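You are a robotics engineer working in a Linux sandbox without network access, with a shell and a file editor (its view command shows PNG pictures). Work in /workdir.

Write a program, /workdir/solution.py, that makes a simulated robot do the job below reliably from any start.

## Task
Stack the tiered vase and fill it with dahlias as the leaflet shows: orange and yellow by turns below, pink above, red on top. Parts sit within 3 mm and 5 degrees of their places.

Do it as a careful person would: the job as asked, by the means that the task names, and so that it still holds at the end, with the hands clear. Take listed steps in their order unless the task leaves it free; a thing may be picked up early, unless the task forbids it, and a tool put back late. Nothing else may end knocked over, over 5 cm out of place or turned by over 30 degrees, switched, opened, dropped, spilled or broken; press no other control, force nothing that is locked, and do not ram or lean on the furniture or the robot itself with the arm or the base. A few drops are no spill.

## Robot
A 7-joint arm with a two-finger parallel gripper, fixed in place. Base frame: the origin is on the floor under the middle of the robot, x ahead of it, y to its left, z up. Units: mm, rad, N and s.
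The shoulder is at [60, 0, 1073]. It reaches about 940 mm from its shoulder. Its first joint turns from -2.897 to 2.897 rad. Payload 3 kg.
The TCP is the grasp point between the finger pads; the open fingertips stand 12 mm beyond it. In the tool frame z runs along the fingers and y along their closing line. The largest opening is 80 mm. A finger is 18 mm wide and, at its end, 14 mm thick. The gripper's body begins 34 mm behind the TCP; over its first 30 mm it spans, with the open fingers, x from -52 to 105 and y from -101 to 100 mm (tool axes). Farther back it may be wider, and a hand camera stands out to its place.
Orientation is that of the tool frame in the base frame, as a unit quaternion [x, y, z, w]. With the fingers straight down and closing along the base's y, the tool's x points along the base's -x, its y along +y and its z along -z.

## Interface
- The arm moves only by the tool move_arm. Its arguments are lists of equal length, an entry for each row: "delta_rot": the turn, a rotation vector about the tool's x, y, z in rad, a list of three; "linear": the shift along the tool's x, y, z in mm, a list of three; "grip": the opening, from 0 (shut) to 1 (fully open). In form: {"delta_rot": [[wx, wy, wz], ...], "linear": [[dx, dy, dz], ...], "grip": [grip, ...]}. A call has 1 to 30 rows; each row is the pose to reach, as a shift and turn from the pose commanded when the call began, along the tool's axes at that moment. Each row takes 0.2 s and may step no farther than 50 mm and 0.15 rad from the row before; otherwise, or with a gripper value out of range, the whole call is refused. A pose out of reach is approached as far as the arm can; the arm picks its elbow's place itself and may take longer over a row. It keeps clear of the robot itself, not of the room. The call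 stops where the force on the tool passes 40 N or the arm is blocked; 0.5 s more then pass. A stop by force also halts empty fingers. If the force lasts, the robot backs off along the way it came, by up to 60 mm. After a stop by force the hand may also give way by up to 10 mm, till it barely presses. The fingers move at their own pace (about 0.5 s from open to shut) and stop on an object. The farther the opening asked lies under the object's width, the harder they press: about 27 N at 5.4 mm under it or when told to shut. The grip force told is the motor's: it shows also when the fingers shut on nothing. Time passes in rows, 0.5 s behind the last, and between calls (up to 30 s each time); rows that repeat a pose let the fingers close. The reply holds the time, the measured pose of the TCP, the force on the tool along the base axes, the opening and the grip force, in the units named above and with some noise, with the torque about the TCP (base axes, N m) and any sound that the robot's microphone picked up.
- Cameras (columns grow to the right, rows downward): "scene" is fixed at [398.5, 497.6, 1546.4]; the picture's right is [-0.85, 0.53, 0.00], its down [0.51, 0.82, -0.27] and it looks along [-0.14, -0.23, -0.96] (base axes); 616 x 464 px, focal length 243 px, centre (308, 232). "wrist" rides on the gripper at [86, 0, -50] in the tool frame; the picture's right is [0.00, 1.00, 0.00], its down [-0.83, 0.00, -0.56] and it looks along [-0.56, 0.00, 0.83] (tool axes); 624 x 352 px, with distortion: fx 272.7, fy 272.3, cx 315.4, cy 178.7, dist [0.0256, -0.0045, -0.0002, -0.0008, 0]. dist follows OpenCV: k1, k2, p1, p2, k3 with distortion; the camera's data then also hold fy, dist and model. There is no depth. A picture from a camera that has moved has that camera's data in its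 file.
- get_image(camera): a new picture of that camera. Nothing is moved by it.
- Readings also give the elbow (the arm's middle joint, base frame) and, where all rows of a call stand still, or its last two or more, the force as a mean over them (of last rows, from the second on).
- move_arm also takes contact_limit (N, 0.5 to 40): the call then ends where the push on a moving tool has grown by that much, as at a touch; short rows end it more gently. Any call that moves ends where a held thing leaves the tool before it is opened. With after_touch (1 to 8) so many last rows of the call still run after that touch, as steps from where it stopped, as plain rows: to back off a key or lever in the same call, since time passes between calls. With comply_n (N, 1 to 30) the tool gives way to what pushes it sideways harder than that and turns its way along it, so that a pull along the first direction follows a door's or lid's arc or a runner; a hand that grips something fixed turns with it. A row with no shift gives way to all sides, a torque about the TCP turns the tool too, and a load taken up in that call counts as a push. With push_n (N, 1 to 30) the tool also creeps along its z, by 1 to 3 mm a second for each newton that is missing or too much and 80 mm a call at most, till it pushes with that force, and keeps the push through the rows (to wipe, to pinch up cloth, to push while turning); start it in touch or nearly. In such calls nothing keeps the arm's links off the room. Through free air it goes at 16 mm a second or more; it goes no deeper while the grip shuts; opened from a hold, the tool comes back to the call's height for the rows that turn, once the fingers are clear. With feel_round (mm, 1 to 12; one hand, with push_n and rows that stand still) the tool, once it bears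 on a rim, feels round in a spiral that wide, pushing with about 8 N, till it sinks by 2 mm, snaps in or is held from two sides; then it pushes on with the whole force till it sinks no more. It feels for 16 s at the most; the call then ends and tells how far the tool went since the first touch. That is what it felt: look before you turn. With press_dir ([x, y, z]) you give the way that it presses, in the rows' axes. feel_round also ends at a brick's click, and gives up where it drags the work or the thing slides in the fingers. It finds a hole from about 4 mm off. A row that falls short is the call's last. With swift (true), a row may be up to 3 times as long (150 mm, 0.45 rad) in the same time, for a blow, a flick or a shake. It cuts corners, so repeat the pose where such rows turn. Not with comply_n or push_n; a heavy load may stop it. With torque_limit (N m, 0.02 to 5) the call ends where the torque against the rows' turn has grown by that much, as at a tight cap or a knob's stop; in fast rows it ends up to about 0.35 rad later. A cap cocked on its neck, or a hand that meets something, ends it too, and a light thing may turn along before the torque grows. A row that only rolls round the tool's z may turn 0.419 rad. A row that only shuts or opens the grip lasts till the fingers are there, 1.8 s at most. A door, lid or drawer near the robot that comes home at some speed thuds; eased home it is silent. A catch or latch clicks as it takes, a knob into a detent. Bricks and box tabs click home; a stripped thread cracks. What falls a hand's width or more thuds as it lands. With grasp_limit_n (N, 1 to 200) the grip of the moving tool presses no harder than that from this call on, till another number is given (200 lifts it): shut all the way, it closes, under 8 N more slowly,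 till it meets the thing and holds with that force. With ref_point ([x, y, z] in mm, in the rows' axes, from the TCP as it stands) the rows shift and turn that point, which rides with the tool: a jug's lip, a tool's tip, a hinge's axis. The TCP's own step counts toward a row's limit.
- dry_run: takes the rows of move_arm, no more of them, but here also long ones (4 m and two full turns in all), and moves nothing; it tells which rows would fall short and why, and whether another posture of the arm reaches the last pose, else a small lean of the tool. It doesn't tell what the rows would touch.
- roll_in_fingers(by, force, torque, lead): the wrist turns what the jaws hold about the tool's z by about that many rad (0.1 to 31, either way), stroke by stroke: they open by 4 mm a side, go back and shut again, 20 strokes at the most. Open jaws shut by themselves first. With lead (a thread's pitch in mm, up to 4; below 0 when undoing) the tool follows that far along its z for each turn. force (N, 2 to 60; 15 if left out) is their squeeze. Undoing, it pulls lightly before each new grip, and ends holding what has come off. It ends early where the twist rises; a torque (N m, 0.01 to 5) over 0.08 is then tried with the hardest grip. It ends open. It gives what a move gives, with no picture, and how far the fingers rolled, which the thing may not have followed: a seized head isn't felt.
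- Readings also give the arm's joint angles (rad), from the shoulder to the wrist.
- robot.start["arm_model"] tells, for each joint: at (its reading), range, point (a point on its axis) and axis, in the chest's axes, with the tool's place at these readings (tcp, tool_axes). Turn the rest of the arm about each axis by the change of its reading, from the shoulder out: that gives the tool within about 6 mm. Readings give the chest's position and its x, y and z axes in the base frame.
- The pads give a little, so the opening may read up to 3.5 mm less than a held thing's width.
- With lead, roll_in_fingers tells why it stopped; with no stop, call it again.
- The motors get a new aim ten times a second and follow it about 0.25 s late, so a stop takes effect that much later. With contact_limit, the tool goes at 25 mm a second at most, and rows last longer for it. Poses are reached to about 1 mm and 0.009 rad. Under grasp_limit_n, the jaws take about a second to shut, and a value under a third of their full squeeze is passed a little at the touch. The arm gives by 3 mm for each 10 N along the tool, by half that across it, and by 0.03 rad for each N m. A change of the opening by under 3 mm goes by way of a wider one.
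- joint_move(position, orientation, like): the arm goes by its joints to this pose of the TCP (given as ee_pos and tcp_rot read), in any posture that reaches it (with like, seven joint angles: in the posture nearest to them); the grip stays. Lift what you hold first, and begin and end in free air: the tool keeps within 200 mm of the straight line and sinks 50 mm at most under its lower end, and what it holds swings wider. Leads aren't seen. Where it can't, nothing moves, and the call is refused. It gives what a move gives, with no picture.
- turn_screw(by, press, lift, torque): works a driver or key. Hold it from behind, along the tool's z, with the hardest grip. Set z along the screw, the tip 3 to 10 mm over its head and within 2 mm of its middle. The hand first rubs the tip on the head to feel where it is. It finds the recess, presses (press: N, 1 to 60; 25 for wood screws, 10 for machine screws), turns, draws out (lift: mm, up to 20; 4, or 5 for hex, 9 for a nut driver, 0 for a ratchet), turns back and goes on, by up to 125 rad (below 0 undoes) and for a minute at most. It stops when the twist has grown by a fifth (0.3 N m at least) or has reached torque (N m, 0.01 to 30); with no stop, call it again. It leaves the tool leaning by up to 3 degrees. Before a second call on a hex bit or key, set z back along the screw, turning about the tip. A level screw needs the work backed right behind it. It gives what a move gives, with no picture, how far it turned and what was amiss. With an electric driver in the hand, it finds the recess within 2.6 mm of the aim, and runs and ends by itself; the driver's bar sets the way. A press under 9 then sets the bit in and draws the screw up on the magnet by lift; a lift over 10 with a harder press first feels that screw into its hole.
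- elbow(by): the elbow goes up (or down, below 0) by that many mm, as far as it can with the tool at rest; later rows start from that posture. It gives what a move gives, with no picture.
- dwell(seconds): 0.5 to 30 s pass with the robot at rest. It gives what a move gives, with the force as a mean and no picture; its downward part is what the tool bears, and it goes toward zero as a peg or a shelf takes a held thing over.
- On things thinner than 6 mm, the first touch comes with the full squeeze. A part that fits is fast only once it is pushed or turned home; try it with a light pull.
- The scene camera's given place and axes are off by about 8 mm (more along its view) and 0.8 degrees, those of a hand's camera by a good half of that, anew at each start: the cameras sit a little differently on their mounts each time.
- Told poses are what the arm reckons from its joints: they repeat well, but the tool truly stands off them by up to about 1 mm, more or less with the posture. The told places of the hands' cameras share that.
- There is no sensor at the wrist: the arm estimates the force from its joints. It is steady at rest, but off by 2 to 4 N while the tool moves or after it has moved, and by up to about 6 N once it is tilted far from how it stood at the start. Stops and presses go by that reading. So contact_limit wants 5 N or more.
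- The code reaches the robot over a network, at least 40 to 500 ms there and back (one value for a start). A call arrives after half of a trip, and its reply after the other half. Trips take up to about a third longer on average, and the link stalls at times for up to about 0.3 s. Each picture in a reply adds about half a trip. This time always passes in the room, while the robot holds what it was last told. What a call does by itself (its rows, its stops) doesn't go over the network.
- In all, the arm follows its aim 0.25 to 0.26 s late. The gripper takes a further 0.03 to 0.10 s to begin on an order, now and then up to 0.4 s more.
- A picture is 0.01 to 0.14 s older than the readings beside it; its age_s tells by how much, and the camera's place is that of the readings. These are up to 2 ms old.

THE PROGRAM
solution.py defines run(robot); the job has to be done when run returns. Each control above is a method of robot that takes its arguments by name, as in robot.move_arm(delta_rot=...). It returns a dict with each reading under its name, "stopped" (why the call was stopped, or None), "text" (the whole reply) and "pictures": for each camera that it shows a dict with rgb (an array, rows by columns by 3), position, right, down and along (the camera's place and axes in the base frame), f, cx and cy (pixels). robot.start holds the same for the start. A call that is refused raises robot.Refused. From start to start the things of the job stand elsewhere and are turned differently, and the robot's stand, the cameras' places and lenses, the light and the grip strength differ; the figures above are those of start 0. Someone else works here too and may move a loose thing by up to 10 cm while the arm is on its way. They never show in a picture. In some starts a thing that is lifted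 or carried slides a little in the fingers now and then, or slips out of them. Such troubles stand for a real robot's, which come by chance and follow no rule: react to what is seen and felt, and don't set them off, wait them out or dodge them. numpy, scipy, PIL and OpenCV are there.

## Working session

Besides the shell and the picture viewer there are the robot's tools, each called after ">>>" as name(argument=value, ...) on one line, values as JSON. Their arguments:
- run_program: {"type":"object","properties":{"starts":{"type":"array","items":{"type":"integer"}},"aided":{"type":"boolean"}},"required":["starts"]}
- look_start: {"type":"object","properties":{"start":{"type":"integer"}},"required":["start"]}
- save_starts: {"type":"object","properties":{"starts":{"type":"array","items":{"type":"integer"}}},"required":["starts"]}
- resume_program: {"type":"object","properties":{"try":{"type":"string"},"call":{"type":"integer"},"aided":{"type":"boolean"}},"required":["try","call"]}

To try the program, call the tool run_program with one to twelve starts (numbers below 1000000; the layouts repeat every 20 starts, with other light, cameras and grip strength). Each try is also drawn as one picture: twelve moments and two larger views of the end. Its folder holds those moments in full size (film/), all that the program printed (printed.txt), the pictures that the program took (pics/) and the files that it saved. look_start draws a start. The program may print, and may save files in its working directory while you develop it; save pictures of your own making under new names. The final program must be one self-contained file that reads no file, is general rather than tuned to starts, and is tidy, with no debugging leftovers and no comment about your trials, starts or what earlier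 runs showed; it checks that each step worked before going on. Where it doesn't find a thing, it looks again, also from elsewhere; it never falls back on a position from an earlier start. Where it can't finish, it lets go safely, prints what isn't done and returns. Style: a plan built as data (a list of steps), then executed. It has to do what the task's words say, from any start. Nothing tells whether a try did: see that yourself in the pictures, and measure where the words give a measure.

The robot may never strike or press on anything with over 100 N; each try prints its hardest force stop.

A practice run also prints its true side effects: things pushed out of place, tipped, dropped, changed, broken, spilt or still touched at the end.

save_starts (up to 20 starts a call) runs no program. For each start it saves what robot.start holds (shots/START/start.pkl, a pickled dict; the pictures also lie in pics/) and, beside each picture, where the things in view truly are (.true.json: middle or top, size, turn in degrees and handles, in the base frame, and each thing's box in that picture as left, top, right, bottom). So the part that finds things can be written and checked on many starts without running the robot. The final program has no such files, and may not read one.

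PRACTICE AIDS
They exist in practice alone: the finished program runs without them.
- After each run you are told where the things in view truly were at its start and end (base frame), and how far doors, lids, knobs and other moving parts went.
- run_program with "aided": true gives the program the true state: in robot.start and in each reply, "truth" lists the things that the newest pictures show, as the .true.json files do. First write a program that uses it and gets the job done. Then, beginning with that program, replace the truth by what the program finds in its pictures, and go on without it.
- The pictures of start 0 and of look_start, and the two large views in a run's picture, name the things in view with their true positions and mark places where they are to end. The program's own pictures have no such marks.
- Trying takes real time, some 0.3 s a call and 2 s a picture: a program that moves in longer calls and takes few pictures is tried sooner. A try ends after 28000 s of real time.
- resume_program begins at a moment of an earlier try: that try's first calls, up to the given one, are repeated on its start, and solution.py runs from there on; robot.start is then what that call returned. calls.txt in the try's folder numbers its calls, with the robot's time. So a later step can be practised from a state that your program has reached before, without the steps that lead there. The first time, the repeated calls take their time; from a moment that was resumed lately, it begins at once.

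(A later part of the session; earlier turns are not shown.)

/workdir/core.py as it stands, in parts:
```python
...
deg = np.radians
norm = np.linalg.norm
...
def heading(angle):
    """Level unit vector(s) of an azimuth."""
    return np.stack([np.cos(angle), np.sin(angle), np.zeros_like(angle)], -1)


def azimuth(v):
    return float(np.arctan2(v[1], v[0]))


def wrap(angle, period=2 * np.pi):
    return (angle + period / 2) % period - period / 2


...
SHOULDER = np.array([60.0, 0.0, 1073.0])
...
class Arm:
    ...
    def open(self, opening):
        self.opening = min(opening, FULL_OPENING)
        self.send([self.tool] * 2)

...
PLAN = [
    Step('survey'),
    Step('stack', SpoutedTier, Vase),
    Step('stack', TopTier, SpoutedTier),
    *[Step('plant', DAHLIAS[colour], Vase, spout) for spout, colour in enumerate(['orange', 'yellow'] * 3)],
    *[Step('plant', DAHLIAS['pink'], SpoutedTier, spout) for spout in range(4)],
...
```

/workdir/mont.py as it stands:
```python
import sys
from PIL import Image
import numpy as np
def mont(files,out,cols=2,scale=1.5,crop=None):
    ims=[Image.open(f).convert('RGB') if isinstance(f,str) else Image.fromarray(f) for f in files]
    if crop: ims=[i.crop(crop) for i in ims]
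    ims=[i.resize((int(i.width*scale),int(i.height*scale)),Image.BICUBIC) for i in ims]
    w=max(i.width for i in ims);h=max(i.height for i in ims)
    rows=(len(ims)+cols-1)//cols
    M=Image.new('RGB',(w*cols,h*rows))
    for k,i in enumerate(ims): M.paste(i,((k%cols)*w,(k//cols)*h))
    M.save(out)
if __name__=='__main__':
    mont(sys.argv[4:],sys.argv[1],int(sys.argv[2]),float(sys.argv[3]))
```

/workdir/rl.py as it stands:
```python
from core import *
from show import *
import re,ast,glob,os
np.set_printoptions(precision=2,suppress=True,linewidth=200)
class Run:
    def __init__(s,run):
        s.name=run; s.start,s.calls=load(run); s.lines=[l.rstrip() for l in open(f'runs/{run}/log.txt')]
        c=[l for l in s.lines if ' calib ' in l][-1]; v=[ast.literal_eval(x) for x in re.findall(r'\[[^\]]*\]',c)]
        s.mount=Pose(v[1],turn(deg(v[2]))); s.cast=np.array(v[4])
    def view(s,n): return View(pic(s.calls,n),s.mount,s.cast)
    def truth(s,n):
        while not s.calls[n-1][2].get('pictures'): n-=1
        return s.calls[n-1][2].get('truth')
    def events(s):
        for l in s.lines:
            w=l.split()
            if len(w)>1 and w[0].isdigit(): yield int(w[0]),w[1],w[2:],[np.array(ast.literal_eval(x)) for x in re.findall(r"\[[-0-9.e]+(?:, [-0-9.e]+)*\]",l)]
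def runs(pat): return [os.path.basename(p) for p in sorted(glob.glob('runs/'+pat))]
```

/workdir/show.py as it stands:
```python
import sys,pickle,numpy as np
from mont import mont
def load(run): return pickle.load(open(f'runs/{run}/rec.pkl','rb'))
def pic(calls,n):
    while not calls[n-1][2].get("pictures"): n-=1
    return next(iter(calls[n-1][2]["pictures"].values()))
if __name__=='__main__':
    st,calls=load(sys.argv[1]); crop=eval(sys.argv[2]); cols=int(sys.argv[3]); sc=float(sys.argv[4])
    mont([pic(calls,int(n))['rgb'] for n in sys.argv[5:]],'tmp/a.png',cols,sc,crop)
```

View /workdir/tmp/a.png

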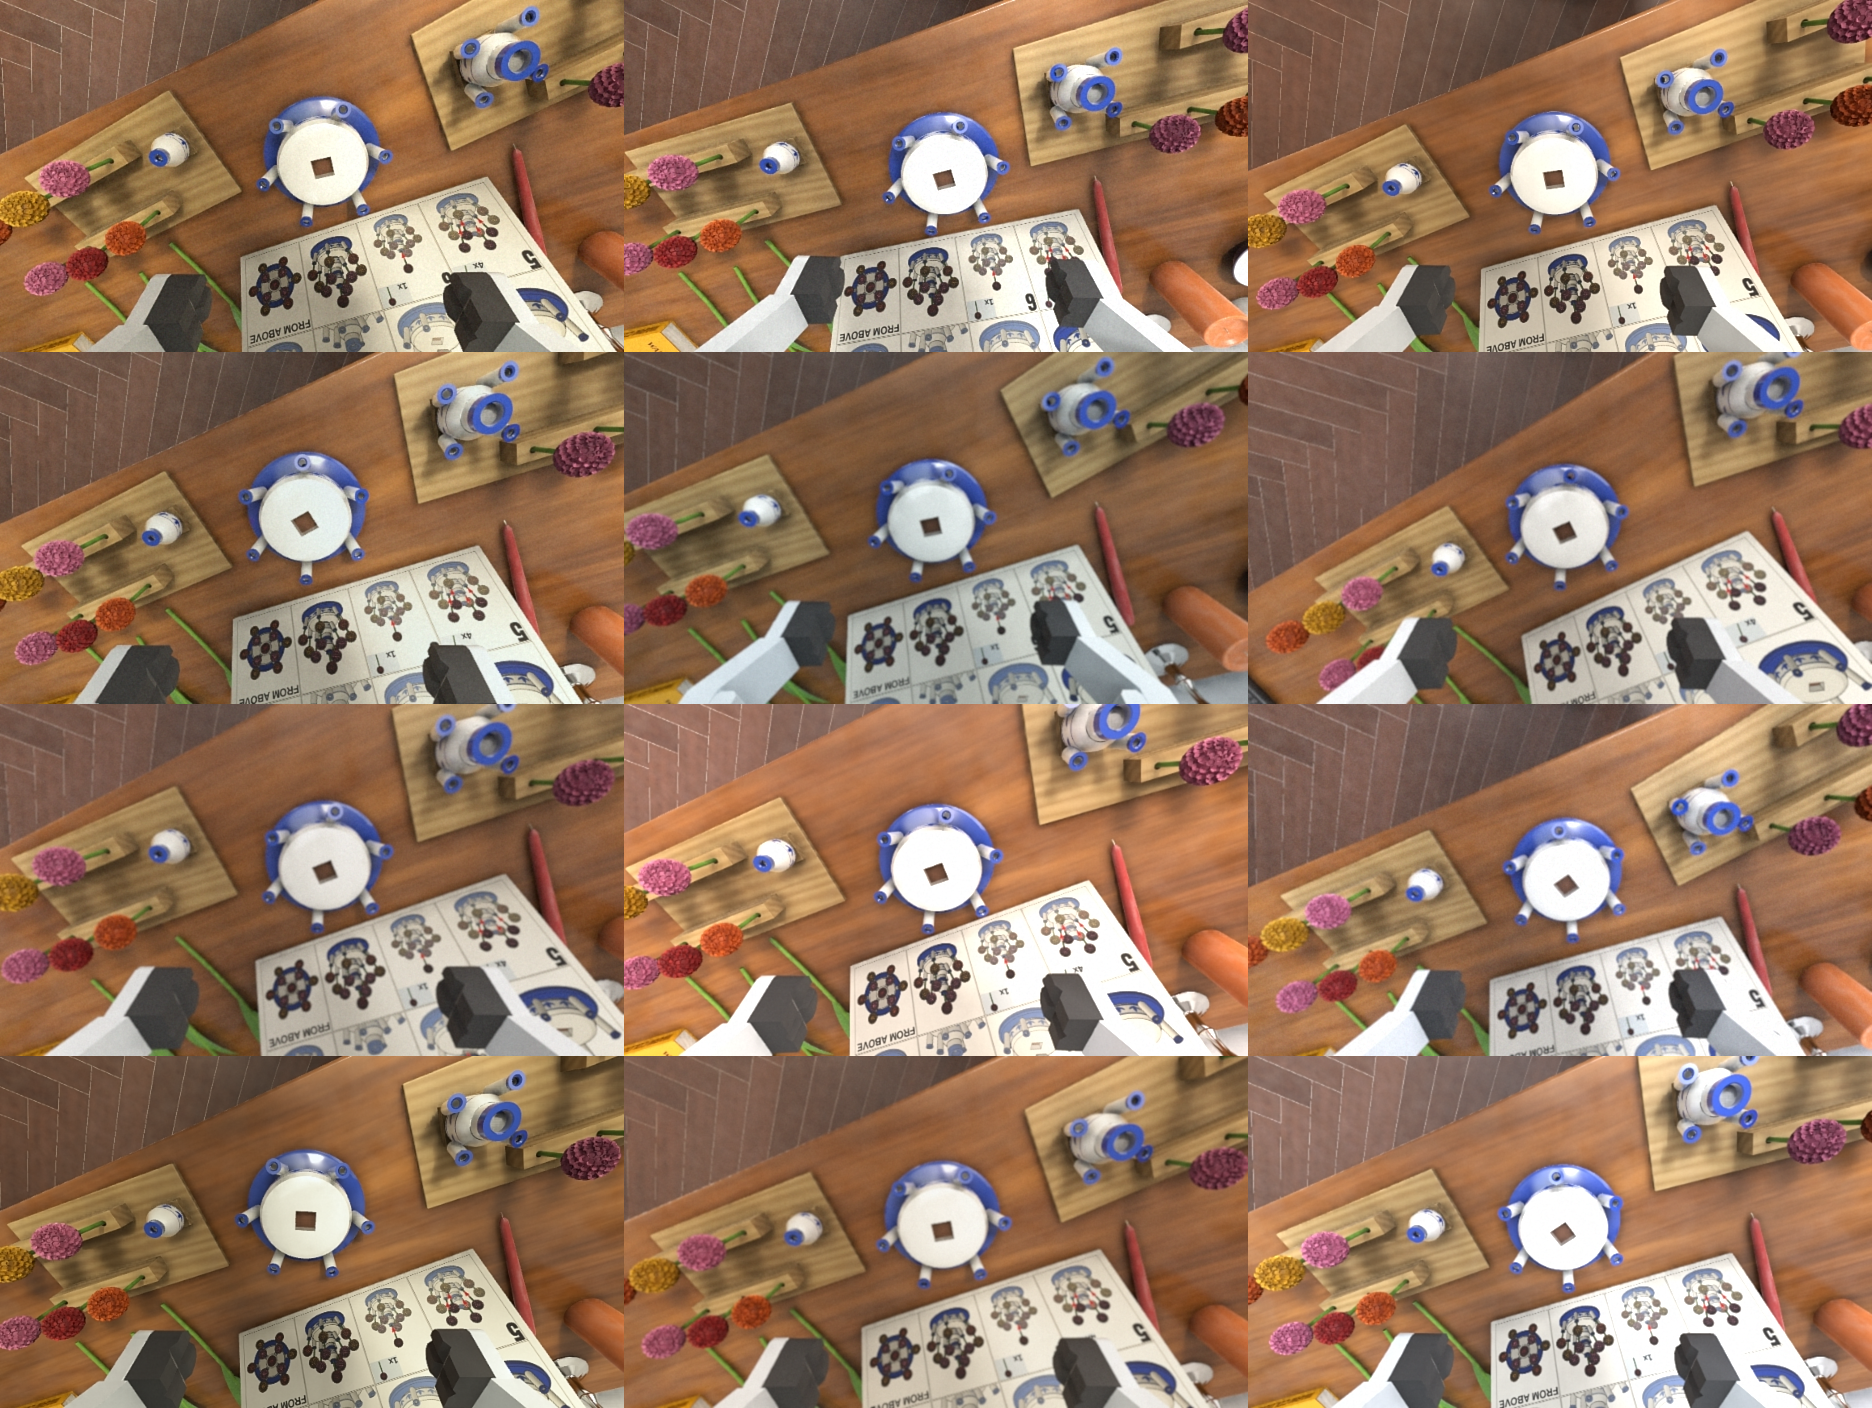

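```bash
cd /workdir
cp -r src src_v1
cat > t17.py <<'EOF'
import json,glob,numpy as np
np.set_printoptions(precision=0,suppress=True,linewidth=200)
from collections import defaultdict
D=defaultdict(list)
for s in range(20):
    T={}
    for f in glob.glob(f'shots/{s}/pics/*.true.json'):
        t=json.load(open(f))
        t=t if isinstance(t,list) else t.get('things',t)
        for x in t: T[(x['name'],tuple(np.round(x.get('middle') or x.get('top'),0)))]=x
    if s==0: print(json.dumps(list(T.values())[:3])[:900]); print([k[0] for k in T])
EOF
python t17.py; cat t15.py; python t15.py | head -70
```

```text
from rl import *
from mont import mont
import pickle
out=[]; ims=[]
for run in runs(sys.argv[1]):
    r=Run(run); known=[]
    a=[float(l.split()[3]) for l in r.lines if ' stock ' in l][0]
    T0=r.truth(15); vase=np.array([t['centre'] for t in r.truth(9) if t['name']=='tiered vase'][0])
    back=heading(deg(45*round(a/45))); right=np.cross(back,Z)
    for n,what,w,arr in r.events():
        if what=='drop':
            T={}
            for k in (n+1,n+3,n+4,n+5,n+6):
                if k<=len(r.calls) and r.calls[k-1][2].get('truth'):
                    for t in r.calls[k-1][2]['truth']:
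                        if t['name']==w[0]+' dahlia' and t['tilt']>12 and not any(norm(np.array(t['centre'])-c)<12 for c in known): T[tuple(t['centre'])]=t
            s=''
            for t in list(T.values())[:1]:
                known.append(np.array(t['centre'])); d=t['centre']-vase
                s=f"right {d@right:5.0f} back {d@back:5.0f} z {t['centre'][2]:4.0f} tilt {t['tilt']} top {t['foot_top_z']}"
            out.append((w[1],f"{run[4:]:8s} {n} {w[0]:7s} from {float(w[2])*(float(w[3])-30):5.0f} -> {s}"))
    ims.append(pic(r.calls,[i+1 for i,c in enumerate(r.calls) if c[1].get('camera')=='scene'][-1])['rgb'])
for m,s in sorted(out,key=lambda o:o[0]): print(m,s)
mont(ims,'tmp/a.png',2,1,None)AttributeError: 'NoneType' object has no attribute 'rint'

The above exception was the direct cause of the following exception:

Traceback (most recent call last):
  File "/workdir/t17.py", line 10, in <module>
    for x in t: T[(x['name'],tuple(np.round(x.get('middle') or x.get('top'),0)))]=x
                                   ~~~~~~~~^^^^^^^^^^^^^^^^^^^^^^^^^^^^^^^^^^^
TypeError: loop of ufunc does not support argument 0 of type NoneType which has no callable rint method
Traceback (most recent call last):
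  File "/workdir/t15.py", line 5, in <module>
    for run in runs(sys.argv[1]):
                    ~~~~~~~~^^^
IndexError: list index out of range
```

```bash
cd /workdir && python t15.py '013*'; python - <<'EOF'
import json,glob
t=json.load(open('shots/0/pics/'+[f for f in __import__('os').listdir('shots/0/pics') if 'scene' in f and 'true' in f][0]))
print(type(t)); print(json.dumps(t)[:1500])
t=t if isinstance(t,list) else t['things']
print([x['name'] for x in t])
from rl import *
r=Run('013_start0')
names=set()
for c in r.calls:
    for x in c[2].get('truth') or []: names.add(x['name'])
print(names)
EOF
```

```text
0 start0   90 yellow  from  -188 -> right  -153 back   -18 z  780 tilt 90 top [754.0, 805.0]
0 start0   152 orange  from   283 -> right   123 back    49 z  780 tilt 91 top [751.0, 810.0]
0 start0   212 pink    from  -226 -> right   -39 back   114 z  780 tilt 90 top [755.0, 804.0]
0 start0   232 pink    from  -180 -> right  -128 back    20 z  797 tilt 117 top [748.0, 846.0]
0 start1   70 orange  from   292 -> right   281 back   125 z  780 tilt 90 top [755.0, 804.0]
0 start1   171 yellow  from   251 -> right   231 back   271 z  780 tilt 90 top [755.0, 805.0]
0 start1   191 pink    from   247 -> right   -98 back  -373 z   42 tilt 123 top [-14.0, 98.0]
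0 start16  70 orange  from   191 -> right  -116 back  -341 z   58 tilt 165 top [-4.0, 121.0]
0 start16  91 yellow  from  -227 -> right   375 back    14 z   13 tilt 80 top [-22.0, 48.0]
0 start16  111 orange  from  -237 -> right  -104 back  -350 z   59 tilt 180 top [0.0, 118.0]
0 start16  172 yellow  from   282 -> right    88 back    51 z  780 tilt 90 top [751.0, 808.0]
0 start16  192 pink    from   267 -> right   141 back  -475 z   13 tilt 80 top [-22.0, 48.0]
0 start16  212 pink    from  -205 -> right   -57 back  -134 z  773 tilt 79 top [737.0, 808.0]
0 start2   110 orange  from   288 -> right  -173 back  -197 z   20 tilt 90 top [-9.0, 48.0]
0 start2   152 orange  from   291 -> right   152 back   114 z  780 tilt 90 top [752.0, 808.0]
0 start2   172 yellow  from   225 -> right    72 back    70 z  780 tilt 90 top [755.0, 804.0]
0 start2   192 pink    from   231 -> right   126 back  -171 z  771 tilt 76 top [733.0, 809.0]
0 start2   232 pink    from  -177 -> right  -118 back     1 z  814 tilt 150 top [750.0, 878.0]
1 start0   131 yellow  from  -289 -> right  -111 back  -162 z   13 tilt 80 top [-22.0, 48.0]
1 start1   111 orange  from  -242 -> right   193 back  -234 z   13 tilt 80 top [-22.0, 48.0]
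1 start1   131 yellow  from  -176 -> right    21 back  -688 z   13 tilt 80 top [-26.0, 52.0]
1 start1   151 orange  from   179 -> right    98 back   118 z  786 tilt 98 top [753.0, 819.0]
1 start1   212 pink    from  -199 -> right  -126 back  -119 z  773 tilt 80 top [738.0, 808.0]
1 start1   232 pink    from  -233 -> right   -69 back  -102 z  780 tilt 90 top [751.0, 808.0]
1 start2   70 orange  from  -241 -> right   -13 back  -142 z  780 tilt 90 top [751.0, 808.0]
1 start2   90 yellow  from  -269 -> right   959 back  -791 z   20 tilt 90 top [-5.0, 44.0]
2 start0   70 orange  from  -219 -> right  -131 back   115 z  773 tilt 80 top [738.0, 808.0]
2 start0   110 orange  from   239 -> right   118 back    58 z  773 tilt 80 top [734.0, 812.0]
2 start0   172 yellow  from   205 -> right   222 back   215 z  780 tilt 90 top [755.0, 804.0]
2 start0   192 pink    from   162 -> right   183 back   100 z  814 tilt 150 top [750.0, 878.0]
2 start1   91 yellow  from  -270 -> right  -186 back   115 z  780 tilt 90 top [755.0, 804.0]
2 start16  131 yellow  from  -273 -> right  -236 back    24 z  822 tilt 150 top [757.0, 887.0]
2 start16  152 orange  from   275 -> right   -43 back   -78 z  797 tilt 117 top [748.0, 846.0]
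2 start16  232 pink    from  -242 -> right  -354 back   240 z  780 tilt 90 top [755.0, 804.0]
2 start2   131 yellow  from  -258 -> right  1031 back  -522 z   20 tilt 90 top [-5.0, 44.0]
2 start2   212 pink    from  -291 -> right  -355 back   303 z  780 tilt 90 top [751.0, 808.0]
<class 'dict'>
{"time_s": 0.0, "things": [{"name": "tiered vase", "centre": [283.0, 561.0, 793.0], "size": [179.0, 170.0, 66.0], "yaw": -9.0, "tilt": 0, "foot_top_z": [760.0, 826.0], "box": [330, 268, 389, 333]}, {"name": "spouted tier", "centre": [58.0, 517.0, 811.0], "size": [77.0, 77.0, 84.0], "yaw": 5.0, "tilt": 0, "foot_top_z": [769.0, 853.0], "box": [396, 228, 431, 261]}, {"name": "top tier", "centre": [462.0, 465.0, 798.0], "size": [42.0, 40.0, 58.0], "yaw": 5.0, "tilt": 0, "foot_top_z": [769.0, 826.0], "box": [283, 298, 298, 313]}, {"name": "orange dahlia", "centre": [531.0, 534.0, 829.0], "size": [41.0, 41.0, 118.0], "yaw": 5.0, "tilt": 3, "foot_top_z": [769.0, 889.0], "box": [270, 335, 287, 352]}, {"name": "yellow dahlia", "centre": [-139.0, 470.0, 829.0], "size": [41.0, 41.0, 118.0], "yaw": 5.0, "tilt": 3, "foot_top_z": [769.0, 889.0], "box": [449, 186, 469, 202]}, {"name": "orange dahlia", "centre": [-82.0, 566.0, 829.0], "size": [41.0, 41.0, 118.0], "yaw": 5.0, "tilt": 3, "foot_top_z": [769.0, 889.0], "box": [455, 222, 477, 237]}, {"name": "yellow dahlia", "centre": [606.0, 454.0, 829.0], "size": [41.0, 41.0, 118.0], "yaw": 5.0, "tilt": 3, "foot_top_z": [769.0, 889.0], "box": [230, 325, 247, 342]}, {"name": "orange dahlia", "centre": [672.0, 460.0, 829.0], "size": [41.0, 41.0, 118.0], "yaw": 5.0, "tilt": 3, "foot_top_z": [769.0, 889.0], "box": [208, 342, 228, 360]}, {"name": "yellow dahlia", "centre": [-148.0, 560.0, 829.0], "size": [41.0, 41.0, 118.0], "yaw": 5.0, "tilt": 3, "
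['tiered vase', 'spouted tier', 'top tier', 'orange dahlia', 'yellow dahlia', 'orange dahlia', 'yellow dahlia', 'orange dahlia', 'yellow dahlia', 'pink dahlia', 'pink dahlia', 'pink dahlia', 'pink dahlia', 'red dahlia']
{'dinner candle', 'spray bottle', 'pillar candle', 'red dahlia', 'leaflet', 'pink tulip', 'yellow tulip', 'short dahlia rack', 'trinket dish', 'long dahlia rack', 'orange dahlia', 'House Plants book', 'remote control', 'top tier', 'yellow dahlia', 'tiered vase', 'spouted tier', 'pink dahlia'}
```

```bash
cd /workdir && cat > t17.py <<'EOF'
from rl import *
from collections import defaultdict
D=defaultdict(list)
for name in runs('009*')+runs('010*'):
    r=Run(name); T={}
    for c in r.calls[:200]:
        for x in c[2].get('truth') or []:
            if 'dahlia' in x['name'] and 'rack' not in x['name']: continue
            T.setdefault(x['name'],x)
    a=[float(l.split()[3]) for l in r.lines if ' stock ' in l][0]
    a=45*round(a/45); back=heading(deg(a)); right=np.cross(back,Z)
    v=np.array(T['tiered vase']['centre']); 
    L=np.array(T['leaflet']['centre'])
    print(name,a,'vase r',norm(v[:2]-[60,0]).round(),'az rel',(np.degrees(azimuth(v-SHOULDER))-a).round(),'leaflet',((L-v)@right).round(),((L-v)@back).round(),T['leaflet']['size'],T['leaflet']['yaw']-(a-90),'vase yaw',T['tiered vase']['yaw']-(a-90))
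    for k,x in T.items():
        d=np.array(x['centre'])-v
        D[k].append((d@right,d@back,x['foot_top_z'][1],*x['size'],wrap(x['yaw']-(a-90),180)))
for k,v in D.items():
    v=np.array(v); print(f'{k:20s}',len(v),'min',v.min(0).round(),'max',v.max(0).round())
EOF
python t17.py
```

```text
009_start0 90 vase r 604.0 az rel -22.0 leaflet -6.0 219.0 [420.0, 193.0, 265.0] -1.0 vase yaw -9.0
009_start1 45 vase r 545.0 az rel -28.0 leaflet -31.0 253.0 [420.0, 193.0, 265.0] 2.0 vase yaw -4.0
009_start2 90 vase r 632.0 az rel -23.0 leaflet -26.0 222.0 [420.0, 193.0, 265.0] -1.0 vase yaw -1.0
009_start3 45 vase r 590.0 az rel -22.0 leaflet 5.0 214.0 [420.0, 193.0, 265.0] 1.0 vase yaw -1.0
009_start4 90 vase r 575.0 az rel -21.0 leaflet 3.0 253.0 [420.0, 193.0, 265.0] -2.0 vase yaw 15.0
009_start5 90 vase r 586.0 az rel -23.0 leaflet -10.0 260.0 [420.0, 193.0, 265.0] 2.0 vase yaw -25.0
010_start10 90 vase r 577.0 az rel -23.0 leaflet -9.0 239.0 [420.0, 193.0, 265.0] -2.0 vase yaw 9.0
010_start11 45 vase r 578.0 az rel -22.0 leaflet 12.0 228.0 [420.0, 193.0, 265.0] -1.0 vase yaw -9.0
010_start6 90 vase r 589.0 az rel -22.0 leaflet -1.0 235.0 [420.0, 193.0, 265.0] 0.0 vase yaw -11.0
010_start7 90 vase r 606.0 az rel -22.0 leaflet -15.0 236.0 [420.0, 193.0, 265.0] -2.0 vase yaw 14.0
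010_start8 90 vase r 597.0 az rel -18.0 leaflet 26.0 219.0 [420.0, 193.0, 265.0] -4.0 vase yaw -1.0Traceback (most recent call last):
  File "/workdir/t17.py", line 10, in <module>
    a=[float(l.split()[3]) for l in r.lines if ' stock ' in l][0]
      ~~~~~~~~~~~~~~~~~~~~~~~~~~~~~~~~~~~~~~~~~~~~~~~~~~~~~~~~^^^
IndexError: list index out of range
```

```bash
cd /workdir && sed -i "s/for name in runs('009\*')+runs('010\*'):/for name in [n for n in runs('009*')+runs('010*')+runs('013*')+runs('014*') if n!='010_start9']:/" t17.py && python t17.py | tail -24; tail -5 runs/010_start9/log.txt
```

```text
009_start0 90 vase r 604.0 az rel -22.0 leaflet -6.0 219.0 [420.0, 193.0, 265.0] -1.0 vase yaw -9.0
009_start1 45 vase r 545.0 az rel -28.0 leaflet -31.0 253.0 [420.0, 193.0, 265.0] 2.0 vase yaw -4.0
009_start2 90 vase r 632.0 az rel -23.0 leaflet -26.0 222.0 [420.0, 193.0, 265.0] -1.0 vase yaw -1.0
009_start3 45 vase r 590.0 az rel -22.0 leaflet 5.0 214.0 [420.0, 193.0, 265.0] 1.0 vase yaw -1.0
009_start4 90 vase r 575.0 az rel -21.0 leaflet 3.0 253.0 [420.0, 193.0, 265.0] -2.0 vase yaw 15.0
009_start5 90 vase r 586.0 az rel -23.0 leaflet -10.0 260.0 [420.0, 193.0, 265.0] 2.0 vase yaw -25.0
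010_start10 90 vase r 577.0 az rel -23.0 leaflet -9.0 239.0 [420.0, 193.0, 265.0] -2.0 vase yaw 9.0
010_start11 45 vase r 578.0 az rel -22.0 leaflet 12.0 228.0 [420.0, 193.0, 265.0] -1.0 vase yaw -9.0
010_start6 90 vase r 589.0 az rel -22.0 leaflet -1.0 235.0 [420.0, 193.0, 265.0] 0.0 vase yaw -11.0
010_start7 90 vase r 606.0 az rel -22.0 leaflet -15.0 236.0 [420.0, 193.0, 265.0] -2.0 vase yaw 14.0
010_start8 90 vase r 597.0 az rel -18.0 leaflet 26.0 219.0 [420.0, 193.0, 265.0] -4.0 vase yaw -1.0
013_start0 90 vase r 604.0 az rel -22.0 leaflet -6.0 219.0 [420.0, 193.0, 265.0] -1.0 vase yaw -9.0
013_start1 45 vase r 545.0 az rel -28.0 leaflet -31.0 253.0 [420.0, 193.0, 265.0] 2.0 vase yaw -4.0
013_start16 0 vase r 556.0 az rel -29.0 leaflet -10.0 248.0 [420.0, 193.0, 265.0] -2.0 vase yaw 22.0
 41          1.00 [-124.14, 539.72, 868.56]
 41     head orange 1.00 [-57.82, 540.95, 869.0]
 41          1.00 [-57.44, 541.56, 868.33]
 42 SHORT [665.7, 466.7, 1030.4] [686.18, 464.33, 1031.82] [0.721, 1.091, 0.01, 0.449, -0.248, 1.719, -1.124]
 42 TROUBLE the arm did not get to [ 686.  464. 1032.]: NoneTraceback (most recent call last):
  File "/workdir/t17.py", line 17, in <module>
    D[k].append((d@right,d@back,x['foot_top_z'][1],*x['size'],wrap(x['yaw']-(a-90),180)))
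                                ~^^^^^^^^^^^^^^
KeyError: 'foot_top_z'
```

```bash
cd /workdir && sed -i "s/x\['foot_top_z'\]\[1\]/x['centre'][2]+x['size'][2]\/2/" t17.py && python t17.py | tail -18;  tail -12 runs/010_start9/log.txt | cut -c1-200
```

```text
009_start0 90 vase r 604.0 az rel -22.0 leaflet -6.0 219.0 [420.0, 193.0, 265.0] -1.0 vase yaw -9.0
009_start1 45 vase r 545.0 az rel -28.0 leaflet -31.0 253.0 [420.0, 193.0, 265.0] 2.0 vase yaw -4.0
009_start2 90 vase r 632.0 az rel -23.0 leaflet -26.0 222.0 [420.0, 193.0, 265.0] -1.0 vase yaw -1.0
009_start3 45 vase r 590.0 az rel -22.0 leaflet 5.0 214.0 [420.0, 193.0, 265.0] 1.0 vase yaw -1.0
009_start4 90 vase r 575.0 az rel -21.0 leaflet 3.0 253.0 [420.0, 193.0, 265.0] -2.0 vase yaw 15.0
009_start5 90 vase r 586.0 az rel -23.0 leaflet -10.0 260.0 [420.0, 193.0, 265.0] 2.0 vase yaw -25.0
010_start10 90 vase r 577.0 az rel -23.0 leaflet -9.0 239.0 [420.0, 193.0, 265.0] -2.0 vase yaw 9.0
010_start11 45 vase r 578.0 az rel -22.0 leaflet 12.0 228.0 [420.0, 193.0, 265.0] -1.0 vase yaw -9.0
010_start6 90 vase r 589.0 az rel -22.0 leaflet -1.0 235.0 [420.0, 193.0, 265.0] 0.0 vase yaw -11.0
010_start7 90 vase r 606.0 az rel -22.0 leaflet -15.0 236.0 [420.0, 193.0, 265.0] -2.0 vase yaw 14.0
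010_start8 90 vase r 597.0 az rel -18.0 leaflet 26.0 219.0 [420.0, 193.0, 265.0] -4.0 vase yaw -1.0
013_start0 90 vase r 604.0 az rel -22.0 leaflet -6.0 219.0 [420.0, 193.0, 265.0] -1.0 vase yaw -9.0
013_start1 45 vase r 545.0 az rel -28.0 leaflet -31.0 253.0 [420.0, 193.0, 265.0] 2.0 vase yaw -4.0
013_start16 0 vase r 556.0 az rel -29.0 leaflet -10.0 248.0 [420.0, 193.0, 265.0] -2.0 vase yaw 22.0
 41     head pink 1.00 [-52.82, 455.95, 869.0]
 41          1.00 [-52.42, 457.17, 867.97]
 41     head pink 1.00 [9.68, 540.95, 869.0]
 41          1.00 [9.31, 542.82, 868.47]
 41     head yellow 1.00 [-122.82, 448.45, 869.0]
 41          1.00 [-121.82, 450.15, 867.84]
 41     head yellow 1.00 [-122.82, 538.45, 869.0]
 41          1.00 [-124.14, 539.72, 868.56]
 41     head orange 1.00 [-57.82, 540.95, 869.0]
 41          1.00 [-57.44, 541.56, 868.33]
 42 SHORT [665.7, 466.7, 1030.4] [686.18, 464.33, 1031.82] [0.721, 1.091, 0.01, 0.449, -0.248, 1.719, -1.124]
 42 TROUBLE the arm did not get to [ 686.  464. 1032.]: NoneTraceback (most recent call last):
  File "/workdir/t17.py", line 17, in <module>
    D[k].append((d@right,d@back,x['centre'][2]+x['size'][2]/2,*x['size'],wrap(x['yaw']-(a-90),180)))
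                                               ~^^^^^^^^
KeyError: 'size'
```

```bash
cd /workdir && sed -i "s/        d=np.array(x\['centre'\])-v/        if 'size' not in x: continue\n        d=np.array(x['centre'])-v/" t17.py && python t17.py | tail -16
```

```text
014_start5 90 vase r 586.0 az rel -23.0 leaflet -10.0 260.0 [420.0, 193.0, 265.0] 2.0 vase yaw -25.0
tiered vase          21 min [  0.   0. 826. 179. 170.  66. -25.] max [  0.   0. 826. 179. 170.  66.  22.]
spouted tier         21 min [-264.  -95.  853.   77.   77.   84.  -10.] max [-191.  -30.  853.   77.   77.   84.   10.]
top tier             21 min [ 173. -110.  827.   42.   40.   58.   -4.] max [216. -41. 827.  42.  40.  58.   5.]
leaflet              21 min [ -31.  214. 1026.  420.  193.  265.   -4.] max [  26.  260. 1026.  420.  193.  265.    2.]
long dahlia rack     21 min [-345.  -69.  802.  290.  170.   42.  -10.] max [-275.  -13.  802.  290.  170.   42.   10.]
short dahlia rack    21 min [273. -95. 802. 270. 170.  42.  -4.] max [316. -22. 802. 270. 170.  42.   5.]
dinner candle        21 min [-288.  192.  782.  241.   21.   22.  -87.] max [-228.  259.  782.  241.   21.   22.  -87.]
spray bottle         16 min [-613.  141. 1030.  111.   58.  270.  -70.] max [-553.  209. 1030.  111.   58.  270.  -70.]
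remote control       14 min [727. -68. 778.  46. 175.  17. -15.] max [787.  -1. 778.  46. 175.  17. -15.]
pink tulip           12 min [250. 204. 802. 375.  63.  43. -83.] max [292. 256. 802. 375.  63.  43. -83.]
House Plants book    5 min [-793.  -73.  782.  200.  150.   22.    7.] max [-757.  -26.  782.  200.  150.   22.    7.]
yellow tulip         3 min [362. 224. 804. 336.  67.  45. -88.] max [398. 271. 804. 336.  67.  45. -88.]
pillar candle        3 min [-393.  317.  878.   68.   68.  119.    0.] max [-363.  356.  878.   68.   68.  119.    0.]
trinket dish         2 min [-513.  329.  784.  110.  110.   24.    0.] max [-503.  346.  784.  110.  110.   24.    0.]
red tulip            1 min [476. 217. 799. 361.  69.  40.  85.] max [476. 217. 799. 361.  69.  40.  85.]
```

```bash
cd /workdir && cat x_drop.py; grep -n drop runs/013_start0/log.txt | head; python show.py 013_start0 None 3 1.0 94 96 156 158 236 238 194 196 74 76 114 116
```

```text
def run(robot):
    job = Job(robot); arm = job.arm
    for step in PLAN[:3]:
        getattr(job, step.action)(step)
    rng = np.random.default_rng(int(abs(job.vase.p[0] * 100)))
    right = np.cross(job.back, Z)
    def scene():
        return robot.get_image(camera='scene')['truth']
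    for step in PLAN[3:]:
        try:
            merit, thing, grip = job.best_pick(step.kind, [Pose(R=fingers_down(roll, -pitch)) for roll in ROLLS for pitch in (0, deg(8))])
            job.pick(thing, grip)
            side = np.sign((thing.pose.p - job.vase.p) @ right)
            mode = rng.integers(3)
            h = [925, 1010, 925][mode]
            lean = [0, 0, 15][mode]
            arm.go(arm.tool.shifted((1010 - arm.tool.p[2]) * Z))
            R = turn(-deg(lean) * right) @ arm.tool.R
            lane = np.r_[(job.vase.p + job.back * -45)[:2], 1010]
            a = rng.uniform(190, 330)
            p0 = lane + side * (a + 40) * right; p1 = lane + side * (a - 70) * right
            arm.go(Pose(p0, R)); arm.go(Pose(p0 + (h - 1010) * Z, R), speed=80)
            rows = [Pose(p0 + (h - 1010) * Z + (p1 - p0) * t, R) for t in np.linspace(0, 1, 5)[1:]]
            steps = [arm.tool.inv() @ row for row in rows]
            arm.note(robot.move_arm(delta_rot=[rotvec_of(s.R).tolist() for s in steps], linear=[s.p.tolist() for s in steps], grip=[0, 0, .7, .7]))
            arm.opening = 56; job.held = None
            arm.go(arm.tool.shifted((1030 - arm.tool.p[2]) * Z))
            robot.dwell(seconds=3)
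            log('drop', step.kind.colour, mode, side, a)
            scene()
            job.look_at(np.r_[p1[:2], 780], azimuth(job.back), deg(-15), 330)
            job.look_at(np.r_[p1[:2], 780] + side * 40 * right, azimuth(job.back) + side * 0.5, deg(-5), 280)
        except Trouble as t:
            log('TROUBLE', t); job.held = None; arm.open(60); arm.go(arm.tool.shifted(100 * Z))
84: 70 drop orange 2 -1.00 248.64
94: 90 drop yellow 0 -1.00 218.17
105:110 drop orange 2 1.00 269.25
117:131 drop yellow 1 -1.00 319.01
128:152 drop orange 0 1.00 312.82
139:172 drop yellow 2 1.00 234.87
150:192 drop pink 2 1.00 192.25
160:212 drop pink 0 -1.00 256.32
170:232 drop pink 0 -1.00 210.04
```

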